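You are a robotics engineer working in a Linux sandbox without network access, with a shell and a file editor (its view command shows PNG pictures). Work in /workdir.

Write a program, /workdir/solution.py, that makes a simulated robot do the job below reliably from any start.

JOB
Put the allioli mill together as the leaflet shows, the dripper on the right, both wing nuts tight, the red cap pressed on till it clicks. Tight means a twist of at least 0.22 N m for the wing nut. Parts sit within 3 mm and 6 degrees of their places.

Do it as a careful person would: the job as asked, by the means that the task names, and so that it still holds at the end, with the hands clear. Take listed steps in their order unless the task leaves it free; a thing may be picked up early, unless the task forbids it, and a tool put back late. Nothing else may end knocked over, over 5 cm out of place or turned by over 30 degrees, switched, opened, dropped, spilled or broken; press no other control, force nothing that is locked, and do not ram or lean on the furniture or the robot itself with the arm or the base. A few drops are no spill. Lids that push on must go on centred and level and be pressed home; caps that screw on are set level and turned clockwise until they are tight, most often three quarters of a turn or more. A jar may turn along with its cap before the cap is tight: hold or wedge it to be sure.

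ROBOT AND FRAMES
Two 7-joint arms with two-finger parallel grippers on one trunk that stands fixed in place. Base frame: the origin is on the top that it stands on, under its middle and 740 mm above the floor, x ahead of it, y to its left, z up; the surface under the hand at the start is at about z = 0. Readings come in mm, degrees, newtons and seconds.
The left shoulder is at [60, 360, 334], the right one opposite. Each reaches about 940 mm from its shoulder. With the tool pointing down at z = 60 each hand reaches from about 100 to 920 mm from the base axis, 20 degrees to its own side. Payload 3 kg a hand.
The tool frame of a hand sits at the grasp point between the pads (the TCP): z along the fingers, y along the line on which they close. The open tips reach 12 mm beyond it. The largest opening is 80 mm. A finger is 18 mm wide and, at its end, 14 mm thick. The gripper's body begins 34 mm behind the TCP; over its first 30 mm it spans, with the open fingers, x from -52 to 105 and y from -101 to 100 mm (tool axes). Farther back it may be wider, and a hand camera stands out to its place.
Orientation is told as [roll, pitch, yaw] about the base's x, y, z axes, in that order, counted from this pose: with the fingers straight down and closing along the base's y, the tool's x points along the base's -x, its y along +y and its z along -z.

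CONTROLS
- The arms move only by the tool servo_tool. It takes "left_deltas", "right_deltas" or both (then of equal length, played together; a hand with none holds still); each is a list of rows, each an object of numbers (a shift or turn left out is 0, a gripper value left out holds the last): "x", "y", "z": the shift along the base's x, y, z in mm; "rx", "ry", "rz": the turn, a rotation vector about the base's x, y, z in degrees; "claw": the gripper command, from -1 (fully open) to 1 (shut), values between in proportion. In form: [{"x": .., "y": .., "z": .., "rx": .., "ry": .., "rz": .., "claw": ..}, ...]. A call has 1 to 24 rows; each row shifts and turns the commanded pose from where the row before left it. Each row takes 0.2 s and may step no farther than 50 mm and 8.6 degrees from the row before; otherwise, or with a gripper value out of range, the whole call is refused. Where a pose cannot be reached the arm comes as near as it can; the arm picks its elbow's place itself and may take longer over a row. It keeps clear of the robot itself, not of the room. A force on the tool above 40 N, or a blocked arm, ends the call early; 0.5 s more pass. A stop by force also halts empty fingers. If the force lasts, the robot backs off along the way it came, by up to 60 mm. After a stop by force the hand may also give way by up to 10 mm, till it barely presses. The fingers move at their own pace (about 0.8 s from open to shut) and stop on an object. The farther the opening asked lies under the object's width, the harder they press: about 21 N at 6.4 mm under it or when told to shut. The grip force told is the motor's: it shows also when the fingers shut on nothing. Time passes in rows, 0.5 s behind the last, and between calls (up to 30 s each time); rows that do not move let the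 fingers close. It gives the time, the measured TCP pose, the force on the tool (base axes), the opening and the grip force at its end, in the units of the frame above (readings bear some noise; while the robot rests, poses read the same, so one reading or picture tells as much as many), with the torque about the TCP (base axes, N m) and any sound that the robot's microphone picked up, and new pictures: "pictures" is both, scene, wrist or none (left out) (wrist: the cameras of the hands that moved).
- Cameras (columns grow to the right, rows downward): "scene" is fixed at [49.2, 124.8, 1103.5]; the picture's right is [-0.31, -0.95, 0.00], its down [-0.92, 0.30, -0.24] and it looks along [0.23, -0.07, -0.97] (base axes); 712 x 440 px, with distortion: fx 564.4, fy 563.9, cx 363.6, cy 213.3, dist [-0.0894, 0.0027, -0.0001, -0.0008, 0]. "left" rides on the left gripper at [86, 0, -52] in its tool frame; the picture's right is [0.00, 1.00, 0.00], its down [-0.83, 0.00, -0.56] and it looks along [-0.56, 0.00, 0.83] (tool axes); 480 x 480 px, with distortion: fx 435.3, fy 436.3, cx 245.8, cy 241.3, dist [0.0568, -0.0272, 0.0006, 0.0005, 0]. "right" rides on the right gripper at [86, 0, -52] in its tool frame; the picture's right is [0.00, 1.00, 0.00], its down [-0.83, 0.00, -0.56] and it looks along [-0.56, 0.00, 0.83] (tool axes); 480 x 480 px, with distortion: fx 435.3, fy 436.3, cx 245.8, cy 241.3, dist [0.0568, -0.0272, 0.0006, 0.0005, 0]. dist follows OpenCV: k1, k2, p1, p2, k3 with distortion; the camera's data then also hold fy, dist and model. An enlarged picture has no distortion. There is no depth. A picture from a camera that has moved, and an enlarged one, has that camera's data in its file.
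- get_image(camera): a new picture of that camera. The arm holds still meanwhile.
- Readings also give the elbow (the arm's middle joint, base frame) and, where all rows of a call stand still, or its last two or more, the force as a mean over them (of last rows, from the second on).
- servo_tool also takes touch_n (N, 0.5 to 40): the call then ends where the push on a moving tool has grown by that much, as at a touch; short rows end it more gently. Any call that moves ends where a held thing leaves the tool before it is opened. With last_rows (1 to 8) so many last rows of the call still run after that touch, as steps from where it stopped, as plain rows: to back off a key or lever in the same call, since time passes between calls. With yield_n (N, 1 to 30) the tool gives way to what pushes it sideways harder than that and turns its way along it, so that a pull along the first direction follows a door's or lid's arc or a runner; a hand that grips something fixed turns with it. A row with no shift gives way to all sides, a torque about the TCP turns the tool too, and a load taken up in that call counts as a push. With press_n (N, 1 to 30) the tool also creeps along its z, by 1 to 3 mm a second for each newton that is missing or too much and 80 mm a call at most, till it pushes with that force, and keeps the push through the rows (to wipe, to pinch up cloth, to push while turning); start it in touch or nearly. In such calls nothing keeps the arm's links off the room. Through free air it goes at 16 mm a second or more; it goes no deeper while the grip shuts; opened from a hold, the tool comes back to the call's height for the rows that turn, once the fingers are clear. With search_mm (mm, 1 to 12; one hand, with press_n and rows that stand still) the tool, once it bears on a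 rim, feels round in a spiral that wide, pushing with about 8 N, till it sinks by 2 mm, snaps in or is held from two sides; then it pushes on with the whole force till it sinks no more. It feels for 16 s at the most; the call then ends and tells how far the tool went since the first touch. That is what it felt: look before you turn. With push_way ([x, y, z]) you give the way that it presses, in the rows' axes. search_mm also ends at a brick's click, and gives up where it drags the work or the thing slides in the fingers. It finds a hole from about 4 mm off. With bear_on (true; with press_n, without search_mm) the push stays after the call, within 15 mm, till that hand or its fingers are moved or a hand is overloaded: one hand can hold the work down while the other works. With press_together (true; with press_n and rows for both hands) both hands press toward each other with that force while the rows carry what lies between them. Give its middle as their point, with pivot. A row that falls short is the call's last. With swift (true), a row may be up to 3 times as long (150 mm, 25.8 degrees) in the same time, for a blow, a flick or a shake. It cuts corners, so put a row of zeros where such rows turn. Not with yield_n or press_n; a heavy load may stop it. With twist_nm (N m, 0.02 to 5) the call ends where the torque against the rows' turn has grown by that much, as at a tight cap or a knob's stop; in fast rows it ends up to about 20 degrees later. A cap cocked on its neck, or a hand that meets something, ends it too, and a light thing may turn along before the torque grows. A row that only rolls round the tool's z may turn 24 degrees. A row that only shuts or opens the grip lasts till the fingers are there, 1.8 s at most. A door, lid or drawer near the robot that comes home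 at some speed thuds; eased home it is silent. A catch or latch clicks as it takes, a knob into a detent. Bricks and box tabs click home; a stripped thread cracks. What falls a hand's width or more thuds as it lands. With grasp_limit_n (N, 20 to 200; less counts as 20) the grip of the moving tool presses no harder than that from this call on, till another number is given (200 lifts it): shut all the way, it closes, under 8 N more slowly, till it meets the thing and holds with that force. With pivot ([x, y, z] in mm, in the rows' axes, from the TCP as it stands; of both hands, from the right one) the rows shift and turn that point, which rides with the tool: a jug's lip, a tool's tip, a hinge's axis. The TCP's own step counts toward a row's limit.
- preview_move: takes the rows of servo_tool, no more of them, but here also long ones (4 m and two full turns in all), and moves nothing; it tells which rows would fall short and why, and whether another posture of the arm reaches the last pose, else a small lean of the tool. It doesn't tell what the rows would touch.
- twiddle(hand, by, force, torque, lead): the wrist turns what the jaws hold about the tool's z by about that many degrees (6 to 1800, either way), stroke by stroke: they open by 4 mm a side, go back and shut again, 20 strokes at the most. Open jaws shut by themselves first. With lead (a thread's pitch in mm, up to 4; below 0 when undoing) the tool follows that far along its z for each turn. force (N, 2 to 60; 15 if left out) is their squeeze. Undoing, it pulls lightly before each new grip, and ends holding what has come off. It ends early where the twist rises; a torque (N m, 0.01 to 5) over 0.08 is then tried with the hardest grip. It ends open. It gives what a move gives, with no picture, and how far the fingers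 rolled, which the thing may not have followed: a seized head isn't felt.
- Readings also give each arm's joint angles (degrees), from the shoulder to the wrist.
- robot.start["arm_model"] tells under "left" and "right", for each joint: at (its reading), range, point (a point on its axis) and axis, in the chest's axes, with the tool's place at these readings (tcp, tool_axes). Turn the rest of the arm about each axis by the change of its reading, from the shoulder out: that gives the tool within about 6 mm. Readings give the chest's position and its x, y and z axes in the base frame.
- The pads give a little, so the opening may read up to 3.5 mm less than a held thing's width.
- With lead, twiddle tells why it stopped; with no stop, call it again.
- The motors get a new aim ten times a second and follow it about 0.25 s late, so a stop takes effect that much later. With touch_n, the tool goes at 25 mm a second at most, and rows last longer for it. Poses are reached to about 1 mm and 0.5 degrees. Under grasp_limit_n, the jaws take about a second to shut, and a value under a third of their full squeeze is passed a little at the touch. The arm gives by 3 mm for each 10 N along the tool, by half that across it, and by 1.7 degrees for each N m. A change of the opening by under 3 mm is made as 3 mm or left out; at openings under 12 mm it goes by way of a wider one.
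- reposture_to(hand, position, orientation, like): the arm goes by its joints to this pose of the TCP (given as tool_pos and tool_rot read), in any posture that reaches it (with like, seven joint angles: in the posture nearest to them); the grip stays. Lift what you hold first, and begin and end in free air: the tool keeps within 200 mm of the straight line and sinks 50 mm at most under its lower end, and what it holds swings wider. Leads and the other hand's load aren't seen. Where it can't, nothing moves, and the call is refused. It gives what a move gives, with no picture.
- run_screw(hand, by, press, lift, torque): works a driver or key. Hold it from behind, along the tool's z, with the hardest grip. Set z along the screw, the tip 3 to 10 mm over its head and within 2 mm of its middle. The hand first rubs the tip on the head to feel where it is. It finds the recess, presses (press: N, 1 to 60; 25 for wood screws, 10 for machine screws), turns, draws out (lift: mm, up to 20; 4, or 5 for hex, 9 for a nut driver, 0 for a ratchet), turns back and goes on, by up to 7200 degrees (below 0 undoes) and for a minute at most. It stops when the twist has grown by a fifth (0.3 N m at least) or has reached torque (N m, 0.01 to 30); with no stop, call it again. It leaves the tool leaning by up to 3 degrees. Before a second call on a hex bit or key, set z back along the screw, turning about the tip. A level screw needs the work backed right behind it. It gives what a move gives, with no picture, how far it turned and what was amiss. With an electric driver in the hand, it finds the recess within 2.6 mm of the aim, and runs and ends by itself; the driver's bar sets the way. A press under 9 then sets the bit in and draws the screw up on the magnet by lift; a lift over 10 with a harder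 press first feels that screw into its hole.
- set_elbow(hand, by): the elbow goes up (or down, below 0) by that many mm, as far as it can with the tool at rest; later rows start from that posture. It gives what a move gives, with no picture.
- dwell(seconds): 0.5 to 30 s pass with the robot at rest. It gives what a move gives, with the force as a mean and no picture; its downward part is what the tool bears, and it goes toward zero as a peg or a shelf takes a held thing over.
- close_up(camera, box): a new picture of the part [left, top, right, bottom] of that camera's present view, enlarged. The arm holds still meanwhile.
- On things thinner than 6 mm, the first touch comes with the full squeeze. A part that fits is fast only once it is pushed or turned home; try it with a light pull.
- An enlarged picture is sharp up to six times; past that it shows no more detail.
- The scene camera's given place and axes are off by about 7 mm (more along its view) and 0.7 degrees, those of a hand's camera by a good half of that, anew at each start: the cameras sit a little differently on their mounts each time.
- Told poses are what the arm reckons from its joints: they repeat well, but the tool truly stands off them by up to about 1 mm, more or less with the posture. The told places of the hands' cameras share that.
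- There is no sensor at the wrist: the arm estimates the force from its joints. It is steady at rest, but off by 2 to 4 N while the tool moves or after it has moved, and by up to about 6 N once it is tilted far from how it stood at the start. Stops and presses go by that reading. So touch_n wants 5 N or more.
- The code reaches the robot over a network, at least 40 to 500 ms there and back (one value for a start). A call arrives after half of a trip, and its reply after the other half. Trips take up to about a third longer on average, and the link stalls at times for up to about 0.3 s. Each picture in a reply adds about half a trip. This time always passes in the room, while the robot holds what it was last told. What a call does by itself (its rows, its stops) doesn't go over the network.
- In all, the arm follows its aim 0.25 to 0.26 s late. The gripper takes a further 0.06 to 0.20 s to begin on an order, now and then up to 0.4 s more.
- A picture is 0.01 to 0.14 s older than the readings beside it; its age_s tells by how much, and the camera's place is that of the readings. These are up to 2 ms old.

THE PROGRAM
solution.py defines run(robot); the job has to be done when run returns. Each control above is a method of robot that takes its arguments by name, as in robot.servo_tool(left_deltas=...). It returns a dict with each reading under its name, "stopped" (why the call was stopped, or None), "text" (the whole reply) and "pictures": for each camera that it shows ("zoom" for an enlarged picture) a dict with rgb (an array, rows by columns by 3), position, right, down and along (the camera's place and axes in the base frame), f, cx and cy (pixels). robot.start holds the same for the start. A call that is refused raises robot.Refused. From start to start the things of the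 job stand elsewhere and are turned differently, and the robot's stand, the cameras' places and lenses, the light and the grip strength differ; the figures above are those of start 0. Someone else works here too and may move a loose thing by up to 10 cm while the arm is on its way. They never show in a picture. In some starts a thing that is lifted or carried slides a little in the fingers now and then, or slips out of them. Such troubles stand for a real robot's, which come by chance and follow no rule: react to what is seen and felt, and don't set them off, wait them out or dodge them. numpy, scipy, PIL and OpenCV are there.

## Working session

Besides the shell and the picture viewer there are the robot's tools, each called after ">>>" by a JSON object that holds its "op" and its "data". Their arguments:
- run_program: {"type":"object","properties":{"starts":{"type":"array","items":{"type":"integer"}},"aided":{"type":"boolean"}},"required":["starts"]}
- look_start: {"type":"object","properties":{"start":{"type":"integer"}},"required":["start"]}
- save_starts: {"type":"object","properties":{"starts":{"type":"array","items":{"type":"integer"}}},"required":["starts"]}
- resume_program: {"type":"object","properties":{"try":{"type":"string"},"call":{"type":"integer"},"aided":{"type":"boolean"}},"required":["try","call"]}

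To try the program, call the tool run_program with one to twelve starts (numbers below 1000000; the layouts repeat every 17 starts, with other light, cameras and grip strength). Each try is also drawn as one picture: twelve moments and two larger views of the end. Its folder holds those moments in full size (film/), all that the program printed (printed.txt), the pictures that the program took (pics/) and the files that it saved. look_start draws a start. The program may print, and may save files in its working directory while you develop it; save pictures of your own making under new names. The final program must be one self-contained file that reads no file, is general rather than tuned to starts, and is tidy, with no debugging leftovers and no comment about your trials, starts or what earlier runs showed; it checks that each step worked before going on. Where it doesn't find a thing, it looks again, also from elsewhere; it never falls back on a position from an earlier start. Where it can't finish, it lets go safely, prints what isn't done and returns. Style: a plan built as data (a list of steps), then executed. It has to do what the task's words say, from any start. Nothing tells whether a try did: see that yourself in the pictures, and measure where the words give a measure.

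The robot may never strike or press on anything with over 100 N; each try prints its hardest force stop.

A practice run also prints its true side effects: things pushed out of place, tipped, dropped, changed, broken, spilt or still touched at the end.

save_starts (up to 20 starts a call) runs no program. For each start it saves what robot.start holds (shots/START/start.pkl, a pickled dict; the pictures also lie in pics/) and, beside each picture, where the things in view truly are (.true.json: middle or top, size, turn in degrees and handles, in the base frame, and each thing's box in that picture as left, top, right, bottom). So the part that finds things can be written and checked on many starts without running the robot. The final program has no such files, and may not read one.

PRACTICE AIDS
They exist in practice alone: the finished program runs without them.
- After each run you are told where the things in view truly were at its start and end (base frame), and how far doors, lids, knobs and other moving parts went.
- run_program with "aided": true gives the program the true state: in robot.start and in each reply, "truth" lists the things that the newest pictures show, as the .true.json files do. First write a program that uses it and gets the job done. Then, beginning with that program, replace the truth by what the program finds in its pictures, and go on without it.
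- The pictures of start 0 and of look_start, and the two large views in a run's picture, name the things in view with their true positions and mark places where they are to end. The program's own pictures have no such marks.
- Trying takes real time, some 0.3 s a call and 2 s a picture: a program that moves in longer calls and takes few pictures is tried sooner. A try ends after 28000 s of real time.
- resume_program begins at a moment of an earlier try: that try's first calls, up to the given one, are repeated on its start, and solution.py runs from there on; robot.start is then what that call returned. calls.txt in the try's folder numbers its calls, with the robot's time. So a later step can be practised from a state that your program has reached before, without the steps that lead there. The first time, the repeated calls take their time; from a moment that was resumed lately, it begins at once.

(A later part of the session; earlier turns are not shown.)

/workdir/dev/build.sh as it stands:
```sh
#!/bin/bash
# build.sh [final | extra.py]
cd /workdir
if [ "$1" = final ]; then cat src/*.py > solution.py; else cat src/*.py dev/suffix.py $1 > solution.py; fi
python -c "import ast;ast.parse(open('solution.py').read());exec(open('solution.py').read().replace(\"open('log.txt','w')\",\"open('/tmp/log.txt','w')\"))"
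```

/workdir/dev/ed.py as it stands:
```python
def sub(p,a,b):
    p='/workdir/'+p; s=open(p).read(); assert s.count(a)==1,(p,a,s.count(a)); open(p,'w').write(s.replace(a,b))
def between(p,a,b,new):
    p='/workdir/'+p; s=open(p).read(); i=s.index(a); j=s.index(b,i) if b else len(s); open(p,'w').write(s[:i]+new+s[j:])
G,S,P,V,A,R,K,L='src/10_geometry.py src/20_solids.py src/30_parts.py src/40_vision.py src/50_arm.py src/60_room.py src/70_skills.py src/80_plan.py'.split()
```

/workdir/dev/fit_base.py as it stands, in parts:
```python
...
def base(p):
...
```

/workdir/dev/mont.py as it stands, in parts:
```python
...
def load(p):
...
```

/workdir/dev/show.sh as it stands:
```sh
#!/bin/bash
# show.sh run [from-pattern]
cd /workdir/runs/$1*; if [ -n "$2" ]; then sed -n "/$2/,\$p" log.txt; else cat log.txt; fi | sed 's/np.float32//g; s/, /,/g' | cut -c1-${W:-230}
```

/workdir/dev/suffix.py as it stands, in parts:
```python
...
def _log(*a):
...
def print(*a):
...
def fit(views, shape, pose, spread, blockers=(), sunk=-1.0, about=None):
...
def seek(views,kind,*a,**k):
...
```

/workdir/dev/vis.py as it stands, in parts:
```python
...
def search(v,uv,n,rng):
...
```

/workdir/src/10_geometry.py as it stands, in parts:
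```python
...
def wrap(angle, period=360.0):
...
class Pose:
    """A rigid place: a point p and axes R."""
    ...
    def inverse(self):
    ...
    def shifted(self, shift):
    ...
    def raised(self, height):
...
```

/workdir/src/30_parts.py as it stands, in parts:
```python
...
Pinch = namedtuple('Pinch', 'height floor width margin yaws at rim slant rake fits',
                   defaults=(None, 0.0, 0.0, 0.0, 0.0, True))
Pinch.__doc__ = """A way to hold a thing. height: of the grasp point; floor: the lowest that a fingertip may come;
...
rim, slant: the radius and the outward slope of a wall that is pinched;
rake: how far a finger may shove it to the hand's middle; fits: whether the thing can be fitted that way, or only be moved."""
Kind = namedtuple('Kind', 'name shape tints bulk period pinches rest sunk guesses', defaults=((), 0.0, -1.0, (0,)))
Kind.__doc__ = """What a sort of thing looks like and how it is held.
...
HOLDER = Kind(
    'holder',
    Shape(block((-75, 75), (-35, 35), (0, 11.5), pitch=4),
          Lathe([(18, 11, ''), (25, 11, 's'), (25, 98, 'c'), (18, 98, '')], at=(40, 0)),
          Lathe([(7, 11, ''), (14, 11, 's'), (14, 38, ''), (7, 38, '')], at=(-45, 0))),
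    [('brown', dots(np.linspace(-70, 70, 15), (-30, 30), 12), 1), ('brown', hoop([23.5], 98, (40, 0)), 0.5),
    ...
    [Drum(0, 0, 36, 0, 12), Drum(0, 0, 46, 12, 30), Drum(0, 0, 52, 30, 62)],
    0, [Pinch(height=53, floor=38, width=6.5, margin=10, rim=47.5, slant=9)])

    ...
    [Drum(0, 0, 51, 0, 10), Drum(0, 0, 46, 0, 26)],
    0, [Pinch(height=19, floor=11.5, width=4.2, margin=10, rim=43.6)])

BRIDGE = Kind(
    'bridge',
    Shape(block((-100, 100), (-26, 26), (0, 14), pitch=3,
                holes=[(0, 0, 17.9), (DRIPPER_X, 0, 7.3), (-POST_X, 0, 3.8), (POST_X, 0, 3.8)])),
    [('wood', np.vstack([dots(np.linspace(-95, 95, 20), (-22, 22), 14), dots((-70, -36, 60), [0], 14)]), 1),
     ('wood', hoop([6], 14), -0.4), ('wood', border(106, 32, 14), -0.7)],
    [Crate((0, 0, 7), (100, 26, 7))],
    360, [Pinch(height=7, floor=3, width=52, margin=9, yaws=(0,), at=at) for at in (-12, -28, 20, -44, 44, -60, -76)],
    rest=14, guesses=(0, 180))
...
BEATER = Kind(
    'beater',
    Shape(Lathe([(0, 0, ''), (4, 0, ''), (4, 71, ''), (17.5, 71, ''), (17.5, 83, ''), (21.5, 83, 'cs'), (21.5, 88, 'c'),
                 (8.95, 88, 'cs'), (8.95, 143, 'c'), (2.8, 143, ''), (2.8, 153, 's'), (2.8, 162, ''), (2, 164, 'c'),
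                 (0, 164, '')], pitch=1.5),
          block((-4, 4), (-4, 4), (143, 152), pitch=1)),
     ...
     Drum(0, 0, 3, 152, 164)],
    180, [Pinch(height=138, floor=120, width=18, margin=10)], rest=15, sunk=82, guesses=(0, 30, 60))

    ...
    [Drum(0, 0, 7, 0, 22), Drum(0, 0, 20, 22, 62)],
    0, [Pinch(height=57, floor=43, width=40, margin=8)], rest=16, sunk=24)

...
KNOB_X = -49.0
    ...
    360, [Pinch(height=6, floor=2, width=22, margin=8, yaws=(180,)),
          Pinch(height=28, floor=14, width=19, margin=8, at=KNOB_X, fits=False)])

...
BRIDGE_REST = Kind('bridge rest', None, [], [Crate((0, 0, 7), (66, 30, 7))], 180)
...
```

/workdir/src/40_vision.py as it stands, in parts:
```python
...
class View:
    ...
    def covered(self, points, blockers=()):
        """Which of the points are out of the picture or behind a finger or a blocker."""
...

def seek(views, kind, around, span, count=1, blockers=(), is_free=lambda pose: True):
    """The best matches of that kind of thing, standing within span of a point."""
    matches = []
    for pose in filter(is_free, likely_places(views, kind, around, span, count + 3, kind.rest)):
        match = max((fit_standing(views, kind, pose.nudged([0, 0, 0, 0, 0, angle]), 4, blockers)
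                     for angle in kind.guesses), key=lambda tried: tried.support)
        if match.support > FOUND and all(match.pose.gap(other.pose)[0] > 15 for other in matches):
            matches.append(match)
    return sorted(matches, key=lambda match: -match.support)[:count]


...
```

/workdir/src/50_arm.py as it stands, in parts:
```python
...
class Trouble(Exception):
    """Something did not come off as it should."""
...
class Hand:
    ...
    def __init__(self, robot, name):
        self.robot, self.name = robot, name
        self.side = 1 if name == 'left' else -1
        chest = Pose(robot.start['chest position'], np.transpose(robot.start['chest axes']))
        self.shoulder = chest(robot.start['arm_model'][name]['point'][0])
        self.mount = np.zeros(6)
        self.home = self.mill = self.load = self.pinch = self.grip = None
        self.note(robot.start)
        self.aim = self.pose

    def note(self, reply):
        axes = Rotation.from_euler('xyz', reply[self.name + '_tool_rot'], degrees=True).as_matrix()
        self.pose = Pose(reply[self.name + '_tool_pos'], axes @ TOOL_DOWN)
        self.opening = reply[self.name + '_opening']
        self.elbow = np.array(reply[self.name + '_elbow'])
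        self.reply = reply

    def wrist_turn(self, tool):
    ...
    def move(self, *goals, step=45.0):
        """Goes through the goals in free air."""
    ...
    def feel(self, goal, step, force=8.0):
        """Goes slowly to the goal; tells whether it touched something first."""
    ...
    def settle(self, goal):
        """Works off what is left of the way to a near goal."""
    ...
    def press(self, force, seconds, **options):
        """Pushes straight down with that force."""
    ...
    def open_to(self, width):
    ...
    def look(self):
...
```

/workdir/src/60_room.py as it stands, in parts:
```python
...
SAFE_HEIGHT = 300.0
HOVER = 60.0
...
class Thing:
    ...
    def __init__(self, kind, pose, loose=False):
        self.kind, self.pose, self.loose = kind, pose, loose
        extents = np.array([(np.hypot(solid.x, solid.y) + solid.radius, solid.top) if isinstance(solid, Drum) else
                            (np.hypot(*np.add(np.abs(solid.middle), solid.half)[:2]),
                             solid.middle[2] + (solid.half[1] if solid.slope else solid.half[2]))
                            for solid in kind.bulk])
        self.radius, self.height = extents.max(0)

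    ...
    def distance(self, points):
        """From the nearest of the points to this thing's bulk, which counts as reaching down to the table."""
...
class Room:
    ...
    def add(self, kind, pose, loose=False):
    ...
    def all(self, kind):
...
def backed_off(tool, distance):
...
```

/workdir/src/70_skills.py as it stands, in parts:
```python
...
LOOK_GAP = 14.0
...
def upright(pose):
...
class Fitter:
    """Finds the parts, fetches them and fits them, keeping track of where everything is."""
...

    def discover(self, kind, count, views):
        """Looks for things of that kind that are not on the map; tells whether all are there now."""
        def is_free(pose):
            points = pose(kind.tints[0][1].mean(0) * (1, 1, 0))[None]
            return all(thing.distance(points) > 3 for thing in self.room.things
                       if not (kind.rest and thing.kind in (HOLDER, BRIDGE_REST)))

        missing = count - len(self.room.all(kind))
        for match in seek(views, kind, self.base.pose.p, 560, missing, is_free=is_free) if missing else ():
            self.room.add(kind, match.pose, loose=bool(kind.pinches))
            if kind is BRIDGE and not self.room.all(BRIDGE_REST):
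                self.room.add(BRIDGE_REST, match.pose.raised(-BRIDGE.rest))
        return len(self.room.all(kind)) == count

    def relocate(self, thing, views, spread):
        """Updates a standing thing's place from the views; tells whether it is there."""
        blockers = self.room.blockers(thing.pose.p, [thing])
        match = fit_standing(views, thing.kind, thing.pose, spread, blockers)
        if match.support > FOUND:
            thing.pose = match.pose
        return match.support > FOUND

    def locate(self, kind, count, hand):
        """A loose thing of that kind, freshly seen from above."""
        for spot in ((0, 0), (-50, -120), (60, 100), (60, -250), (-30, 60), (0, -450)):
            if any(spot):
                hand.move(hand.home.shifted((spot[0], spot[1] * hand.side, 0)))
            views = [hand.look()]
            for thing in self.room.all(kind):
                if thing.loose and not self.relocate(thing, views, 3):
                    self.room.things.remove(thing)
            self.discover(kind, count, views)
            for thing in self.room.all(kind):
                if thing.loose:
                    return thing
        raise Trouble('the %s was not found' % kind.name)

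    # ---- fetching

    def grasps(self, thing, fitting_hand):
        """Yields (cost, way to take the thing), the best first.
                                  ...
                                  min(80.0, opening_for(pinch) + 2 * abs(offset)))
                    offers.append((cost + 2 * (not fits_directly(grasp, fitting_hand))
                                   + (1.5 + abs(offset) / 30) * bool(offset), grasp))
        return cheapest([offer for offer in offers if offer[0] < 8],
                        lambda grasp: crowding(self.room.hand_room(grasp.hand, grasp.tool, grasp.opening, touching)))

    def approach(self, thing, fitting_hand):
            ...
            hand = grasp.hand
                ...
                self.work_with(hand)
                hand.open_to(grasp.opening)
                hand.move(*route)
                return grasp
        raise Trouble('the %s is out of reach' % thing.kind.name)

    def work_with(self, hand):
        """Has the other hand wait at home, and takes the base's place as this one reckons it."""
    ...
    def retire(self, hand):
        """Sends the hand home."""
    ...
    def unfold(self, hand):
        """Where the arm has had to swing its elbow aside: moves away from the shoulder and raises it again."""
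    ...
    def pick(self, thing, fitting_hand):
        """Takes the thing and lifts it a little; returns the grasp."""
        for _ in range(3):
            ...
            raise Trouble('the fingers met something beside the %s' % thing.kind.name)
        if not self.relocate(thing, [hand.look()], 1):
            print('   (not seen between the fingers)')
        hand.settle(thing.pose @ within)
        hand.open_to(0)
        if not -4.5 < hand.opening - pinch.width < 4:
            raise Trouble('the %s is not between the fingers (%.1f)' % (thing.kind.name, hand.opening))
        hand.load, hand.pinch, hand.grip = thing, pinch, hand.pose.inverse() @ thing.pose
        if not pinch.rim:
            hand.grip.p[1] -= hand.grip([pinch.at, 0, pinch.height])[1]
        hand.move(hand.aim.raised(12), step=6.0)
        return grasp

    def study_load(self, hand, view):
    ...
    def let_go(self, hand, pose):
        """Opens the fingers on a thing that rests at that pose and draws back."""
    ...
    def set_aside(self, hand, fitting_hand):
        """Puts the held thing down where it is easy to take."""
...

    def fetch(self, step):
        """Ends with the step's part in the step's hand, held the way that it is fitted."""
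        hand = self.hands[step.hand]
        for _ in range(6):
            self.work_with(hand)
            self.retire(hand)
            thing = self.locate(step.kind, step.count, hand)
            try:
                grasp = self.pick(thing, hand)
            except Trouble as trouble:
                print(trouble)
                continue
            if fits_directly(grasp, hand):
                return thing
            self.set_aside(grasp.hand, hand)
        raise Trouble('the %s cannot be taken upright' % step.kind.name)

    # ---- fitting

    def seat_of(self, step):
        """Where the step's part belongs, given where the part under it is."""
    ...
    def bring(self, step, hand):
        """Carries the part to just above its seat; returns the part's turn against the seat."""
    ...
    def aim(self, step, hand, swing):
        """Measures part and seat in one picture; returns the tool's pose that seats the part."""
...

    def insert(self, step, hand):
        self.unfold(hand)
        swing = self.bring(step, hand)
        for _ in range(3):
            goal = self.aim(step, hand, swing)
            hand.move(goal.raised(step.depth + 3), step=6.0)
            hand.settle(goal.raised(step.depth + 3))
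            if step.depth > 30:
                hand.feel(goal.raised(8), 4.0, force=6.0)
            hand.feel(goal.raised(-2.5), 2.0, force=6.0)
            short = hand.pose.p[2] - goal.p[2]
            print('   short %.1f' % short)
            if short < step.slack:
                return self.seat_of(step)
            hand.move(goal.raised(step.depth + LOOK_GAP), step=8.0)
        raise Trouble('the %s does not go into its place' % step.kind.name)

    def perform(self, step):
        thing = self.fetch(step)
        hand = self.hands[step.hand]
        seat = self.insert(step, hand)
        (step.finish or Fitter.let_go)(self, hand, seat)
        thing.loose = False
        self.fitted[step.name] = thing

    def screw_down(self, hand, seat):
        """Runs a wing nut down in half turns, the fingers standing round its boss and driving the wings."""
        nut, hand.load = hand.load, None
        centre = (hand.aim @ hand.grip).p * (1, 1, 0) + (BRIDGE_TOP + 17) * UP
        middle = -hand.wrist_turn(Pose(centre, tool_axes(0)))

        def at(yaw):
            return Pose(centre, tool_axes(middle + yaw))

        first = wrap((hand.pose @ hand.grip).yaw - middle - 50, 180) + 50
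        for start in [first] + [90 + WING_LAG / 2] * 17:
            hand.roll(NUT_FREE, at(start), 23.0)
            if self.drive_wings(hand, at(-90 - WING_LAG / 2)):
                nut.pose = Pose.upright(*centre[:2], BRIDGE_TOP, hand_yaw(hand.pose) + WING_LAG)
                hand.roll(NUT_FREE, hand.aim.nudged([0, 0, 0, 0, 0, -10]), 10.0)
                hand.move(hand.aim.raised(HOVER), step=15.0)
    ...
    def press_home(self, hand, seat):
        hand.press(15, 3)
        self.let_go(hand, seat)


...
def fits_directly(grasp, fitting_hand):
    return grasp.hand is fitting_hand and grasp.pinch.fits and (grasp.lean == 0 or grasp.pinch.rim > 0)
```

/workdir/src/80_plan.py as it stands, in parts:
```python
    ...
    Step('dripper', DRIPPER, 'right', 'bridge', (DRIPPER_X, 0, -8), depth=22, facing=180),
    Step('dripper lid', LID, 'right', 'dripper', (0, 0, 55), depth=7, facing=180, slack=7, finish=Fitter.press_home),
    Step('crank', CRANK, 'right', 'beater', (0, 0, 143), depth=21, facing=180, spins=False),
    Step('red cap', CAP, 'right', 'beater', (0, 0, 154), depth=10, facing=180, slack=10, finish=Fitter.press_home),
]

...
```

```bash
cd /workdir && W=330 dev/show.sh 028 | grep -v "servo r [1-9]  " | sed -n 8,90p | cut -c1-300
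```

```text
[326   624]     servo r 9 {'touch_n': 8.0} [359.2,-422.2,14.1] [0.2,0.2,87.4] F [0.1,0.2,1.5] Mz 0.1 op 37.8 [-11,17,1,168,6,-5,-103]  
[327   624]   fit f003 CRANK p [358.8,-422.8,0.0] yaw -92.7 tilt 0.0 d [-0.1,-0.3,0.0] [0.0,0.0,-0.2] sup 0.89 n 219
[334   635]     servo r 24  [302.0,-0.1,229.1] [0.0,-0.1,90.6] F [-1.4,-1.7,-1.2] Mz -0.03 op 21.4 [23,-13,34,147,10,44,-42]  
[336   635]   fit f004 CRANK p [303.1,0.4,215.1] yaw -89.4 tilt 0.5 d [0.0,-1.1,0.1] [-0.5,-0.5,0.1] sup 0.76 n 348
[336   635]   fit f005 BEATER p [302.1,1.0,37.1] yaw -90.1 tilt 0.0 d [-0.2,0.6,0.0] [0.0,0.0,-0.4] sup 0.91 n 403
[338   640]     servo r 14 {'touch_n': 6.0} [302.4,0.5,204.9] [0.4,0.5,90.0] F [1.3,-2.0,1.9] Mz 0.04 op 21.4 [22,-9,34,148,8,40,-40] STOP stopped in row 9 (right hand): touch
[338   640] >>  off (1.2,0) short 10.8 [0.1,-0.0,10.8]
[339   645]     servo r 2 {'press_n': 10,'search_mm': 3} [300.3,0.2,194.1] [0.2,0.1,90.1] F [0.8,-0.4,4.0] Mz 0.06 op 21.4  STOP the right tool went since the first touch: [-2.2,-0.4,-10.9] | stopped in row 2 (right hand): it sank and bears again,or is held from two sides; the commanded pose is now 
[339   645] >>  after search [-2.0,-0.3,0.0]
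[343   648]   fit f006 CRANK p [303.8,0.4,215.5] yaw -89.4 tilt 0.3 d [-0.3,-0.5,0.1] [0.3,-0.0,0.4] sup 0.76 n 387
[343   648]   fit f007 BEATER p [301.8,0.3,37.1] yaw -89.2 tilt 0.0 d [0.7,-0.2,0.0] [0.0,0.0,1.0] sup 0.89 n 393
[346   653]     servo r 14 {'touch_n': 6.0} [299.1,0.3,204.9] [0.2,0.1,90.6] F [0.6,-0.8,-0.4] Mz -0.01 op 21.4 [23,-9,34,148,8,40,-40] STOP stopped in row 9 (right hand): touch
[346   653] >>  off (-1.2,0) short 10.9 [0.0,0.1,10.9]
[347   657]     servo r 2 {'press_n': 10,'search_mm': 3} [300.3,0.2,194.1] [-0.1,-0.1,90.5] F [-0.4,-2.3,2.3] Mz 0.03 op 21.4  STOP the right tool went since the first touch: [1.0,-0.4,-11.0] | stopped in row 2 (right hand): it sank and bears again,or is held from two sides; the commanded pose is no
[347   657] >>  after search [1.2,0.0,0.1]
[351   660]   fit f008 CRANK p [300.1,-0.2,215.2] yaw -89.0 tilt 0.2 d [-0.2,0.0,0.2] [0.1,0.0,0.0] sup 0.75 n 404
[351   660]   fit f009 BEATER p [301.7,0.3,37.1] yaw -88.6 tilt 0.0 d [0.0,-0.2,0.0] [0.0,0.0,0.6] sup 0.91 n 395
[356   669]     servo r 14 {'touch_n': 6.0} [300.3,1.6,194.1] [-0.1,0.1,90.9] F [0.2,-2.3,0.2] Mz 0.05 op 21.4 [23,-7,34,149,7,38,-39] STOP stopped in row 14 (right hand): touch
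[356   669] >>  off (0,1.3) short 0.3 [0.2,0.0,0.3]
[360   672]   fit f010 CRANK p [301.0,1.5,215.2] yaw -88.7 tilt 0.4 d [0.2,0.2,-0.1] [-0.1,-0.0,-0.1] sup 0.76 n 387
[360   672]   fit f011 BEATER p [301.6,1.1,37.1] yaw -87.8 tilt 0.0 d [-0.8,-0.0,0.0] [0.0,0.0,0.8] sup 0.93 n 399
[363   678]     servo r 14 {'touch_n': 6.0} [299.9,0.3,194.1] [0.0,0.2,91.9] F [-1.8,-1.8,0.6] Mz 0.0 op 21.4 [23,-8,34,149,7,38,-40] STOP stopped in row 14 (right hand): touch
[363   678] >>  off (0,-1.3) short 0.2 [-0.4,0.8,0.2]
[367   681]   fit f012 CRANK p [301.5,-1.0,214.8] yaw -87.2 tilt 0.3 d [0.2,0.1,0.0] [0.3,-0.0,0.5] sup 0.78 n 387
[367   681]   fit f013 BEATER p [301.5,0.5,37.1] yaw -87.5 tilt 0.0 d [0.5,-0.2,0.0] [0.0,0.0,0.3] sup 0.87 n 400
[369   687]     servo r 14 {'touch_n': 6.0} [301.5,1.0,194.2] [0.0,0.2,91.4] F [-1.3,-0.5,0.0] Mz -0.05 op 21.4 [23,-7,34,149,6,38,-40] STOP stopped in row 14 (right hand): touch
[369   687] >>  off (1,1) short 0.3 [0.4,-0.1,0.3]
[373   690]   fit f014 CRANK p [302.7,0.6,216.0] yaw -87.6 tilt 0.5 d [-0.2,-0.1,0.8] [0.1,0.1,-0.0] sup 0.80 n 385
[373   690]   fit f015 BEATER p [302.1,0.8,37.1] yaw -87.8 tilt 0.0 d [-0.3,0.6,0.0] [0.0,0.0,-0.3] sup 0.91 n 405
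[375   696]     servo r 14 {'touch_n': 6.0} [300.3,0.4,194.1] [-0.6,0.2,91.5] F [1.4,-1.7,1.5] Mz -0.03 op 21.4 [24,-8,34,149,6,37,-39] STOP stopped in row 14 (right hand): touch
[375   696] >>  off (0,0) short 1.1 [-0.3,-0.1,1.1]
[379   698]   fit f016 CRANK p [302.1,0.5,214.0] yaw -88.1 tilt 0.0 d [0.0,-0.3,-0.8] [-0.2,-0.1,-0.5] sup 0.79 n 388
[379   698]   fit f017 BEATER p [301.9,0.4,37.1] yaw -87.9 tilt 0.0 d [0.5,-0.2,0.0] [0.0,0.0,-0.1] sup 0.88 n 398
[381   704]     servo r 14 {'touch_n': 6.0} [300.5,0.4,194.4] [-0.1,0.3,92.0] F [0.1,-2.0,3.2] Mz 0.02 op 21.4 [24,-7,33,149,6,38,-40] STOP stopped in row 14 (right hand): touch
[381   704] >>  off (0,0) short 0.5 [0.2,0.3,0.5]
[387   708]   fit f018 CRANK p [301.7,0.4,214.7] yaw -88.1 tilt 0.3 d [0.3,0.3,-0.1] [-0.1,-0.4,-0.0] sup 0.74 n 386
[387   708]   fit f019 BEATER p [301.9,0.2,37.1] yaw -87.5 tilt 0.0 d [0.1,0.0,0.0] [0.0,0.0,0.4] sup 0.90 n 394
[389   714]     servo r 14 {'touch_n': 6.0} [300.7,0.3,194.0] [-0.1,0.8,92.0] F [-0.6,-0.9,2.1] Mz 0.03 op 21.4 [24,-7,33,149,5,38,-40] STOP stopped in row 14 (right hand): touch
[389   714] >>    short -0.0
[392   718]   TRUE [([300.0,25.0],174.0,-88.0,7)]
[392   718] >> red cap
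[394   722]     servo r 15  [380.6,-299.9,410.3] [0.1,33.8,0.2] F [1.1,0.6,1.8] Mz 0.04 op 37.4 [-4,-19,10,125,6,108,4]  
[395   722]   fit f020 CAP p [292.5,-186.9,0.0] yaw 0.0 tilt 0.0 d [-0.0,0.1,0.0] [0.0,0.0,0.0] sup 0.82 n 150
[398   726]     servo r 11  [326.9,-207.0,62.1] [0.1,42.3,-30.1] F [-0.6,-1.7,1.3] Mz 0.08 op 31.5 [0,14,16,152,33,51,17]  
[398   726]  approach ('red cap','right','pinch',0,'yaw',-30,'lean',42,'open',32,'room 18.5 strain 0.00') 1.2s
[399   726]   fit f021 CAP p [292.6,-186.9,0.0] yaw 0.0 tilt 0.0 d [0.2,0.0,0.0] [0.0,0.0,0.0] sup 0.97 n 140
[400   728]     servo r 4 {'touch_n': 8.0} [316.0,-199.9,46.3] [0.2,42.2,-30.0] F [0.7,-1.8,1.3] Mz 0.05 op 31.5   
[401   731]     servo r 8 {'touch_n': 8.0} [293.1,-186.6,17.3] [0.2,42.2,-30.0] F [0.2,-3.1,-0.2] Mz 0.07 op 31.5   
[402   731]   fit f022 CAP p [293.0,-186.7,0.0] yaw 0.0 tilt 0.0 d [0.4,0.2,0.0] [0.0,0.0,0.0] sup 0.96 n 142
[408   736]   fit f023 CAP p [341.1,-173.9,13.9] yaw -0.0 tilt 0.1 d [-0.3,0.8,-0.3] [-0.0,0.0,0.0] sup 0.93 n 186
[409   739]     servo r 8 {'touch_n': 6.0} [340.6,-174.3,17.2] [-0.4,41.9,-30.4] F [0.7,-1.5,1.4] Mz -0.03 op 16.9   
[414   746]     servo r 11  [380.6,-299.3,410.2] [-0.1,34.0,-0.1] F [-0.4,-1.6,0.6] Mz -0.02 op 32.0 [-4,-19,10,125,6,108,5]  
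[415   746]   fit f024 CAP p [340.8,-173.8,0.0] yaw -0.0 tilt 0.0 d [-0.3,0.3,0.0] [0.0,0.0,0.0] sup 0.70 n 151
[418   751]     servo r 13  [340.1,-173.8,73.4] [0.1,-0.1,75.2] F [0.9,-1.8,0.4] Mz 0.1 op 32.0 [14,4,18,167,-6,10,-38]  
[418   751]  approach ('red cap','right','pinch',0,'yaw',75,'lean',0,'open',32,'room 20.6 strain 0.00') 1.5s
[419   751]   fit f025 CAP p [341.8,-173.2,0.0] yaw -0.0 tilt 0.0 d [1.0,0.5,0.0] [0.0,0.0,0.0] sup 0.78 n 150
[420   753]     servo r 4 {'touch_n': 8.0} [340.9,-173.6,53.2] [0.1,-0.1,75.1] F [2.2,-2.0,0.4] Mz 0.06 op 32.0   
[421   755]     servo r 8 {'touch_n': 8.0} [341.9,-173.2,13.2] [0.1,-0.1,75.1] F [0.2,-1.1,0.2] Mz 0.05 op 32.0   
[422   755]   fit f026 CAP p [341.9,-173.3,0.0] yaw -0.0 tilt 0.0 d [0.1,-0.0,0.0] [0.0,0.0,0.0] sup 0.85 n 143
[429   765]     servo r 15  [302.0,0.4,228.3] [0.0,0.1,90.3] F [-0.3,0.2,2.8] Mz 0.11 op 16.9 [23,-12,34,147,10,44,-42]  
[431   765]   fit f027 CAP p [303.4,-0.1,215.2] yaw 15.2 tilt 0.3 d [-0.5,-1.4,0.1] [-0.0,0.1,0.0] sup 0.82 n 205
[431   765]   fit f028 BEATER p [302.0,0.4,37.1] yaw -89.7 tilt 0.0 d [-0.2,0.1,0.0] [0.0,0.0,0.0] sup 0.92 n 146
[433   769]     servo r 8 {'touch_n': 6.0} [301.4,1.2,205.7] [0.0,-0.3,90.3] F [-0.1,-2.2,3.1] Mz 0.11 op 16.9  STOP stopped in row 8 (right hand): touch
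[433   769] >>  off (1.2,0) short 1.5 [-0.4,0.3,1.5]
[437   772]   fit f029 CAP p [303.3,0.2,215.0] yaw 15.1 tilt 0.5 d [0.5,0.5,-0.3] [0.1,-0.0,-0.0] sup 0.92 n 168
[437   772]   fit f030 BEATER p [302.0,0.6,37.1] yaw -89.7 tilt 0.0 d [-0.1,0.0,0.0] [0.0,0.0,0.0] sup 0.91 n 148
[439   776]     servo r 8 {'touch_n': 6.0} [300.7,0.7,205.7] [0.0,-0.3,90.7] F [1.7,-0.6,1.5] Mz 0.02 op 16.9  STOP stopped in row 8 (right hand): touch
[439   776] >>  off (-1.2,0) short 1.2 [0.8,0.1,1.2]
[443   779]   fit f031 CAP p [301.0,0.0,215.0] yaw 15.1 tilt 0.1 d [0.0,-0.1,0.2] [0.1,0.0,0.0] sup 0.93 n 166
[443   779]   fit f032 BEATER p [301.9,0.2,37.1] yaw -89.7 tilt 0.0 d [0.3,-0.1,0.0] [0.0,0.0,0.0] sup 0.93 n 144
[447   785]     servo r 8 {'touch_n': 6.0} [301.4,1.7,205.8] [0.0,-0.1,90.2] F [-1.8,-1.4,3.6] Mz 0.06 op 16.9  STOP stopped in row 8 (right hand): touch
[447   785] >>  off (0,1.3) short 1.5 [0.5,0.1,1.5]
[451   788]   fit f033 CAP p [302.5,0.9,215.7] yaw 15.6 tilt 0.1 d [-0.5,-0.5,0.2] [-0.1,0.0,-0.0] sup 0.84 n 208
[451   788]   fit f034 BEATER p [302.2,0.6,37.1] yaw -89.7 tilt 0.0 d [-0.3,0.3,0.0] [0.0,0.0,0.0] sup 0.86 n 146
[453   792]     servo r 8 {'touch_n': 6.0} [300.5,0.5,205.8] [0.0,-0.1,90.7] F [0.0,-1.3,0.9] Mz -0.05 op 16.9  STOP stopped in row 8 (right hand): touch
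[453   792] >>  off (0,-1.3) short 1.7 [-0.2,0.7,1.7]
[457   795]   fit f035 CAP p [302.0,-0.4,215.1] yaw 15.1 tilt 0.1 d [0.3,-0.0,0.1] [0.2,-0.0,0.0] sup 0.82 n 208
[457   795]   fit f036 BEATER p [302.2,0.6,37.1] yaw -89.7 tilt 0.0 d [-0.0,0.1,0.0] [0.0,0.0,0.0] sup 0.91 n 143
[462   802]     servo r 8 {'touch_n': 6.0} [301.7,2.1,206.0] [0.0,-0.1,90.7] F [0.2,-2.4,1.1] Mz -0.01 op 16.9  STOP stopped in row 8 (right hand): touch
[462   802] >>  off (1,1) short 2.0 [0.0,0.2,2.0]
[466   804]   fit f037 CAP p [303.2,1.7,214.5] yaw 15.1 tilt 0.4 d [0.2,-0.3,-0.5] [-0.1,0.0,0.0] sup 0.80 n 196
[466   804]   fit f038 BEATER p [302.4,0.8,37.1] yaw -89.6 tilt 0.0 d [-0.2,0.1,0.0] [0.0,0.0,0.0] sup 0.90 n 146
[469   810]     servo r 8 {'touch_n': 6.0} [300.9,1.4,205.6] [0.0,-0.1,90.2] F [-0.7,-1.6,1.4] Mz 0.02 op 16.9  STOP stopped in row 8 (right hand): touch
```

```bash
cd /workdir && grep -h "op [0-9]\.[0-9] " runs/0[12]*/log.txt | awk '{for(i=1;i<=NF;i++) if($i=="op") print $(i+1)}' | sort -n | uniq -c | head -30; python - <<'E'
import json,glob,numpy as np
for s in range(17):
    t=json.load(open(glob.glob(f'/workdir/shots/{s}/pics/*scene.true.json')[0]))
    t=t if isinstance(t,list) else t.get('things',t)
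    d={x['name']:x for x in t}
    y0=100 if s in(0,11) else 0
    print(s,round(min(np.hypot(d['beater']['centre'][0]-300,d['beater']['centre'][1]-y0-k) for k in(-85,85))),end='; ')
E
grep -h "heard" runs/0*/log.txt | sed 's/.*heard/heard/' | sort | uniq -c; cat dev/plan_test.py
```

```text
      9 4.0
      4 4.1
     24 4.7
      2 6.8
      2 7.0
     32 7.6
      1 9.2
0 189; 1 199; 2 265; 3 298; 4 252; 5 189; 6 198; 7 228; 8 264; 9 249; 10 296; 11 257; 12 155; 13 218; 14 304; 15 263; 16 204;       2 heard: snap
exec(open('/workdir/dev/lib.py').read())
import json
class FakeRobot:
    def __init__(s,n): s.start=pickle.load(open(f'/workdir/shots/{n}/start.pkl','rb'))
def layout(n):
    th={}
    for f in glob.glob(f'/workdir/shots/{n}/pics/*.true.json'):
        for t in json.load(open(f))['things']: th[(t['name'],tuple(t['centre']))]=t
    F=Fitter(FakeRobot(n)); F.base=F.room.add(BASE,Pose.upright(300,100 if n in(0,11) else 0,0,-90))
    for t in th.values():
        k=BRIDGE_REST if t['name']=='bridge rest' else TRUE[t['name']]; F.room.add(k,true_pose(t),bool(k.pinches))
    return F
def desc(F,th,h):
    c,g=next(F.grasps(th,h),(None,None))
    if not g: return 99,'NONE'
    return c,'%s%s%d/%d%s(%.1f r%.0f)'%('' if fits_directly(g,h) else '*',g.hand.name[0],th.kind.pinches.index(g.pinch),g.lean,'R' if g.opening>opening_for(g.pinch) else '',c,F.room.hand_room(g.hand,g.tool,g.opening,[th]+F.room.all(BRIDGE_REST)))
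if __name__=='__main__':
  for n in map(int,sys.argv[1:]) if sys.argv[1:] else range(17):
    F=layout(n); F0=layout(n); out=[]
    for step in PLAN:
        c=[t for t in F.room.all(step.kind) if t.loose]
        if not c: continue
        th=c[0]; h=F.hands[step.hand]; c,d=desc(F,th,h)
        if c>2 and step.hand=='right':
            c0,d0=desc(F0,F0.room.things[F.room.things.index(th)],F0.hands[step.hand])
            if c0<c-0.5: d+='<early '+d0+'>'
        if c>1.2 or 'early' in d: out.append(step.kind.name.split()[-1][:4]+':'+d)
        under=F.fitted[step.onto] if step.onto in F.fitted else F.base
        th.pose=Pose(under.pose(step.at),F.base.pose.R); th.loose=False; F.fitted[step.name]=th
    print(n,' '.join(out))
```

```bash
cd /workdir && python - <<'E'
exec(open('dev/ed.py').read())
# pinches: fits = steepest lean at which the thing can be fitted
sub(P,"defaults=(None, 0.0, 0.0, 0.0, 0.0, True))","defaults=(None, 0.0, 0.0, 0.0, 0.0, 0))")
sub(P,"rake: how far a finger may shove it to the hand's middle; fits: whether the thing can be fitted that way, or only be moved.","rake: how far a finger may shove it to the hand's middle;\nfits: the greatest lean of the hand at which the thing can be fitted (below zero: it can only be moved that way).")
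sub(P,"rim=47.5, slant=9)","rim=47.5, slant=9, fits=60)")
sub(P,"margin=10, rim=43.6)","margin=10, rim=43.6, fits=60)")
sub(P,"yaws=(0,), at=at) for at in (-12, -28, 20, -44, 44, -60, -76)],","yaws=(0,), at=at, fits=20)\n          for at in (-12, -28, 20, -44, 44, -60, -76)],")
sub(P,"width=18, margin=10)], rest=15","width=18, margin=10, fits=60)], rest=15")
sub(P,"width=40, margin=8)], rest=16","width=40, margin=8, fits=60)], rest=16")
sub(P,"at=KNOB_X, fits=False)","at=KNOB_X, fits=-1)")
sub(K,"grasp.hand is fitting_hand and grasp.pinch.fits and (grasp.lean == 0 or grasp.pinch.rim > 0)","grasp.hand is fitting_hand and abs(grasp.lean) <= grasp.pinch.fits")
# hand
sub(A,"self.home = self.mill = self.load = self.pinch = self.grip = None","self.home = self.mill = self.load = self.grasp = self.grip = None\n        self.clicked = False")
sub(A,"""        self.reply = reply
""","""        self.clicked |= bool(re.search('heard:.*(snap|click)', reply['text']))
        self.reply = reply

    def has_grip(self):
        \"\"\"Whether the opening fits the thing that the fingers are meant to hold.\"\"\"
        width = self.grasp.pinch.width
        return max(2.0, width - 4.5) < self.opening < width + 4
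""")
s=open(K).read()
s=s.replace("hand.pinch","hand.grasp.pinch")
open(K,'w').write(s)
sub(K,"""        if not self.relocate(thing, [hand.look()], 1):
            print('   (not seen between the fingers)')
""","""        self.relocate(thing, [hand.look()], 1)
""")
sub(K,"""        if not -4.5 < hand.opening - pinch.width < 4:
            raise Trouble('the %s is not between the fingers (%.1f)' % (thing.kind.name, hand.opening))
        hand.load, hand.grasp.pinch, hand.grip = thing, pinch, hand.pose.inverse() @ thing.pose
""","""        if not hand.has_grip():
            raise Trouble('the %s is not between the fingers' % thing.kind.name)
        hand.load, hand.grip = thing, hand.pose.inverse() @ thing.pose
""")
sub(K,"""        hand.move(hand.aim.raised(12), step=6.0)
        return grasp
""","""        hand.move(hand.aim.raised(12), step=6.0)
""")
sub(K,'"""Takes the thing and lifts it a little; returns the grasp."""','"""Takes the thing and lifts it a little."""')
sub(K,"""                hand.open_to(grasp.opening)
                hand.move(*route)
""","""                hand.grasp = grasp
                hand.open_to(grasp.opening)
                hand.move(*route)
""")
sub(K,"""                    offers.append((cost + 2 * (not fits_directly(grasp, fitting_hand))
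                                   + (1.5 + abs(offset) / 30) * bool(offset), grasp))
""","""                    detour = 0 if fits_directly(grasp, fitting_hand) else np.inf if thing.kind.sunk > 0 else 2
                    offers.append((cost + detour + (1.5 + abs(offset) / 30) * bool(offset), grasp))
""")
between(K,"    def fetch(self, step):","    # ---- fitting",'''    def fetch(self, step):
        """Ends with the step's part in the step's hand, held the way that it is fitted."""
        hand = self.hands[step.hand]
        for _ in range(3):
            for holder in self.hands.values():
                if holder.load and fits_directly(holder.grasp, hand):
                    return
                if holder.load:
                    self.set_aside(holder, hand)
            self.work_with(hand)
            self.retire(hand)
            self.pick(self.locate(step.kind, step.count, hand), hand)
        raise Trouble('the %s cannot be taken upright' % step.kind.name)

''')
between(K,"    def locate(self","    # ---- fetching",'''    def refresh(self, views):
        """Follows the things in view that somebody has moved."""
        for thing in [thing for thing in self.room.things if thing.loose or thing.kind is HOLDER]:
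            spots = thing.pose(thing.kind.tints[0][1])
            blockers = self.room.blockers(thing.pose.p, [thing])
            if any(view.covered(spots, blockers).mean() < 0.3 for view in views):
                thing.lost = not self.relocate(thing, views, 3)
        for thing in [thing for thing in self.room.things if thing.lost]:
            for match in seek(views, thing.kind, thing.pose.p, 200, is_free=self.vacancy(thing.kind)):
                thing.pose, thing.lost = match.pose, False

    def locate(self, kind, count, hand):
        """A loose thing of that kind, freshly seen from above."""
        for spot in ((0, 0), (-50, -120), (60, 100), (60, -250), (-30, 60), (0, -450)):
            if any(spot):
                hand.move(hand.home.shifted((spot[0], spot[1] * hand.side, 0)))
            views = [hand.look()]
            self.refresh(views)
            self.discover(kind, count, views)
            for thing in self.room.all(kind):
                if thing.loose and self.relocate(thing, views, 2):
                    return thing
        raise Trouble('the %s was not found' % kind.name)

''')
between(K,"    def discover(self","    def relocate",'''    def vacancy(self, kind):
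        """A test for poses at which a thing of that kind would not stand inside another."""
        others = [thing for thing in self.room.things
                  if not thing.lost and not (kind.rest and thing.kind in (HOLDER, BRIDGE_REST))]
        return lambda pose: all(thing.distance(pose(kind.tints[0][1].mean(0) * (1, 1, 0))[None]) > 3
                                for thing in others)

    def discover(self, kind, count, views):
        """Looks for things of that kind that are not on the map; tells whether all are there now."""
        missing = count - len(self.room.all(kind))
        for match in seek(views, kind, self.base.pose.p, 560, missing, self.vacancy(kind)) if missing else ():
            pose = match.pose
            if kind is BEATER:
                # The paddle hangs hidden in the holder, in line with it; the square on top tells the rest.
                along = (self.room.all(HOLDER) or [self.base])[0].pose.yaw
                pose = Pose.upright(*pose.p, along + wrap(pose.yaw - along, 90))
            self.room.add(kind, pose, loose=bool(kind.pinches))
            if kind is BRIDGE and not self.room.all(BRIDGE_REST):
                self.room.add(BRIDGE_REST, pose.raised(-BRIDGE.rest))
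        return len(self.room.all(kind)) == count

''')
sub(V,"count=1, blockers=(), is_free=","count=1, is_free=")
sub(V,"angle]), 4, blockers)","angle]), 4)")
sub(R,"self.kind, self.pose, self.loose = kind, pose, loose","self.kind, self.pose, self.loose, self.lost = kind, pose, loose, False")
between(K,"    def insert(self","    def screw_down",'''    def insert(self, step, hand):
        """Lowers the held part onto its seat, feeling round for the way in where it bears on a rim."""
        self.unfold(hand)
        swing = self.bring(step, hand)
        for _ in range(3):
            goal = self.aim(step, hand, swing)
            hand.move(goal.raised(step.depth + 3), step=6.0)
            hand.settle(goal.raised(step.depth + 3))
            if step.depth < 30 or not hand.feel(goal.raised(8), 4.0, force=6.0):
                hand.feel(goal.raised(-2.5), 2.0, force=6.0)
            print('   short %.1f' % (hand.pose.p[2] - goal.p[2]))
            if hand.pose.p[2] > goal.p[2] + step.slack:
                hand.press(10, 0.4, search_mm=3)
            if hand.pose.p[2] < goal.p[2] + step.slack and hand.has_grip():
                return
            hand.move(hand.aim.raised(goal.p[2] + step.depth + LOOK_GAP - hand.aim.p[2]), step=6.0)
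        raise Trouble('the %s does not go into its place' % step.kind.name)

    def check(self, step, hand, thing):
        """Measures how the part sits, now that the hand has let go."""
        view = hand.look()
        blockers = self.room.blockers(thing.pose.p, [thing])
        match = fit([view], thing.kind.shape, thing.pose, (1.5, 1.5, 1.5, 2, 2, 6 if thing.kind.period else 0), blockers)

    def perform(self, step):
        """Fetches, fits and checks one part, starting over where something goes wrong."""
        hand = self.hands[step.hand]
        for _ in range(6):
            try:
                self.fetch(step)
                thing = hand.load
                self.insert(step, hand)
                (step.finish or Fitter.let_go)(self, hand, self.seat_of(step))
                self.check(step, hand, thing)
                thing.loose = False
                self.fitted[step.name] = thing
                return
            except Trouble as trouble:
                print(trouble)
                self.recover()
        raise Trouble('the %s could not be fitted' % step.name)

    def recover(self):
        """After a mishap: notes a part that has slipped out, and draws the hands back from what they touch."""
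        for hand in self.hands.values():
            if hand.load:
                hand.open_to(0)
                if not hand.has_grip():
                    hand.load.pose = Pose([*(hand.pose @ hand.grip).p[:2], hand.load.kind.rest])
                    hand.load.lost, hand.load = True, None
            if hand.load:
                hand.move(hand.aim.raised(30), step=10.0)
            elif hand.pose.p[2] < SAFE_HEIGHT:
                hand.open_to(hand.grasp.opening)
                hand.move(backed_off(hand.aim, HOVER), step=15.0)

''')
sub(K,"""        hand.press(15, 3)
        self.let_go(hand, seat)
""","""        hand.press(15, 2)
        self.let_go(hand, seat)

    def click_on(self, hand, seat):
        \"\"\"Presses, ever harder, until the click is heard.\"\"\"
        for force in (15, 22, 30):
            hand.press(force, 2)
            if hand.clicked:
                return self.let_go(hand, seat)
        raise Trouble('the %s does not click' % hand.load.kind.name)
""")
sub(K,"""        self.unfold(hand)
        swing = self.bring(step, hand)
""","""        self.unfold(hand)
        swing = self.bring(step, hand)
        hand.clicked = False
""")
sub(L,"slack=10, finish=Fitter.press_home),\n]","slack=5, finish=Fitter.click_on),\n]")
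sub(L,"slack=7, finish","slack=4, finish")
E
cat >> dev/suffix.py <<'E'
_recover=Fitter.recover
def _rc(self):
    _log('  RECOVER; last text:',[h.reply['text'][-300:].replace('\n',' | ') for h in self.hands.values() if h.reply['stopped']]); _recover(self)
    if _ST['truth']: _log('  TRUTH',[(t['name'][-6:],t['centre'],t['yaw'],t['tilt']) for t in _ST['truth'] if t['tilt']>3])
Fitter.recover=_rc
E
dev/build.sh && python dev/plan_test.py
```

```text
0 ring:l0/42(1.8 r12) lid:r0/0(1.4 r22) cran:*r1/30(3.0 r20) cap:*r0/15(2.4 r24)
1 mort:l0/30(1.5 r11) nut:*l0/0(3.7 r25) nut:*l1/0(3.9 r11)<early *r2/15(2.7 r23)> lid:*l0/0(4.5 r19) cran:*r1/15(2.6 r20) cap:*r0/42(3.5 r25)
2 mort:l0/30(1.5 r11) nut:*l0/0(3.9 r22)<early *r1/30(3.4 r14)> nut:*l0/0(3.4 r25) lid:*r0/30(3.6 r10) cran:*r1/42(3.3 r19) cap:*r0/55(4.5 r8)
3 mort:l0/30(1.5 r11) ring:l0/42(2.2 r12) nut:*l1/0(4.2 r25)<early *l1/0(3.4 r25)> lid:*r0/30(2.8 r25) cran:r0/0(3.4 r20) cap:*r0/42(3.3 r19)<early *r0/15(2.4 r20)>
4 nut:*l1/15(3.4 r20) nut:*l0/0(3.8 r22) lid:*r0/15(2.7 r16) cran:*r1/15(3.6 r8) cap:*r0/55(5.1 r8)
5 ring:l0/42(1.7 r12) nut:*l1/15(3.9 r14)<early *r0/15(2.4 r21)> lid:*r0/30(2.8 r23) cran:*r1/15(2.5 r20) cap:*r0/30(2.8 r25)
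6 nut:*l1/0(3.4 r22) nut:*l1/0R(6.2 r18)<early *l1/15(5.5 r12)> lid:*l0/-20(4.9 r23) cran:*r1/42(3.4 r19) cap:*r0/55(5.6 r8)
7 nut:*l2/15(3.9 r16)<early *l1/15(3.4 r20)> nut:r2/0(2.9 r6) lid:r0/0(2.3 r5)<early r0/0(0.3 r18)> cap:*l0/-20(4.9 r22)
8 ring:l0/42(1.8 r12) nut:*l0/0(3.9 r17) cran:*r1/30(3.8 r10) cap:*r0/30(3.4 r14)
9 nut:*l1/15(3.6 r21) nut:*l0/0(3.6 r23) lid:*r0/15(4.3 r9) cran:*l1/-20(5.8 r15) cap:*r0/42(3.9 r10)
10 nut:*l0/15(3.4 r21) nut:*r1/15(3.5 r16) lid:*l0/0(3.5 r25) cran:*r1/42(3.3 r19)
11 ring:l0/42(1.7 r12) nut:*r0/15(3.0 r13) lid:r0/0(2.1 r25) cran:*r1/30(2.9 r20) cap:*r0/15(2.4 r25)
12 ring:l0/30(1.4 r19) nut:*l1/15(4.3 r20)<early *r0/30(3.7 r13)> nut:*l1/0(5.0 r9) lid:*r0/55(3.8 r17) cap:*r0/42(3.5 r15)
13 nut:*r0/15(6.1 r3)<early *r0/-20(3.9 r7)> lid:*r0/30(3.4 r14) cran:*r1/42(3.3 r19) cap:*r0/-20(2.8 r17)
14 nut:*r0/15(2.5 r21)<early r1/0(0.3 r21)> lid:*r0/15(2.4 r25) cran:*r1/30(3.0 r20)
15 nut:*l0/0(3.7 r14) lid:*l0/0(3.7 r22) cran:*r1/55(3.7 r20) cap:*r0/15(3.4 r8)
16 nut:*l0/0(3.6 r20) lid:*r0/15(3.0 r14) cap:*r0/30(3.2 r16)
```

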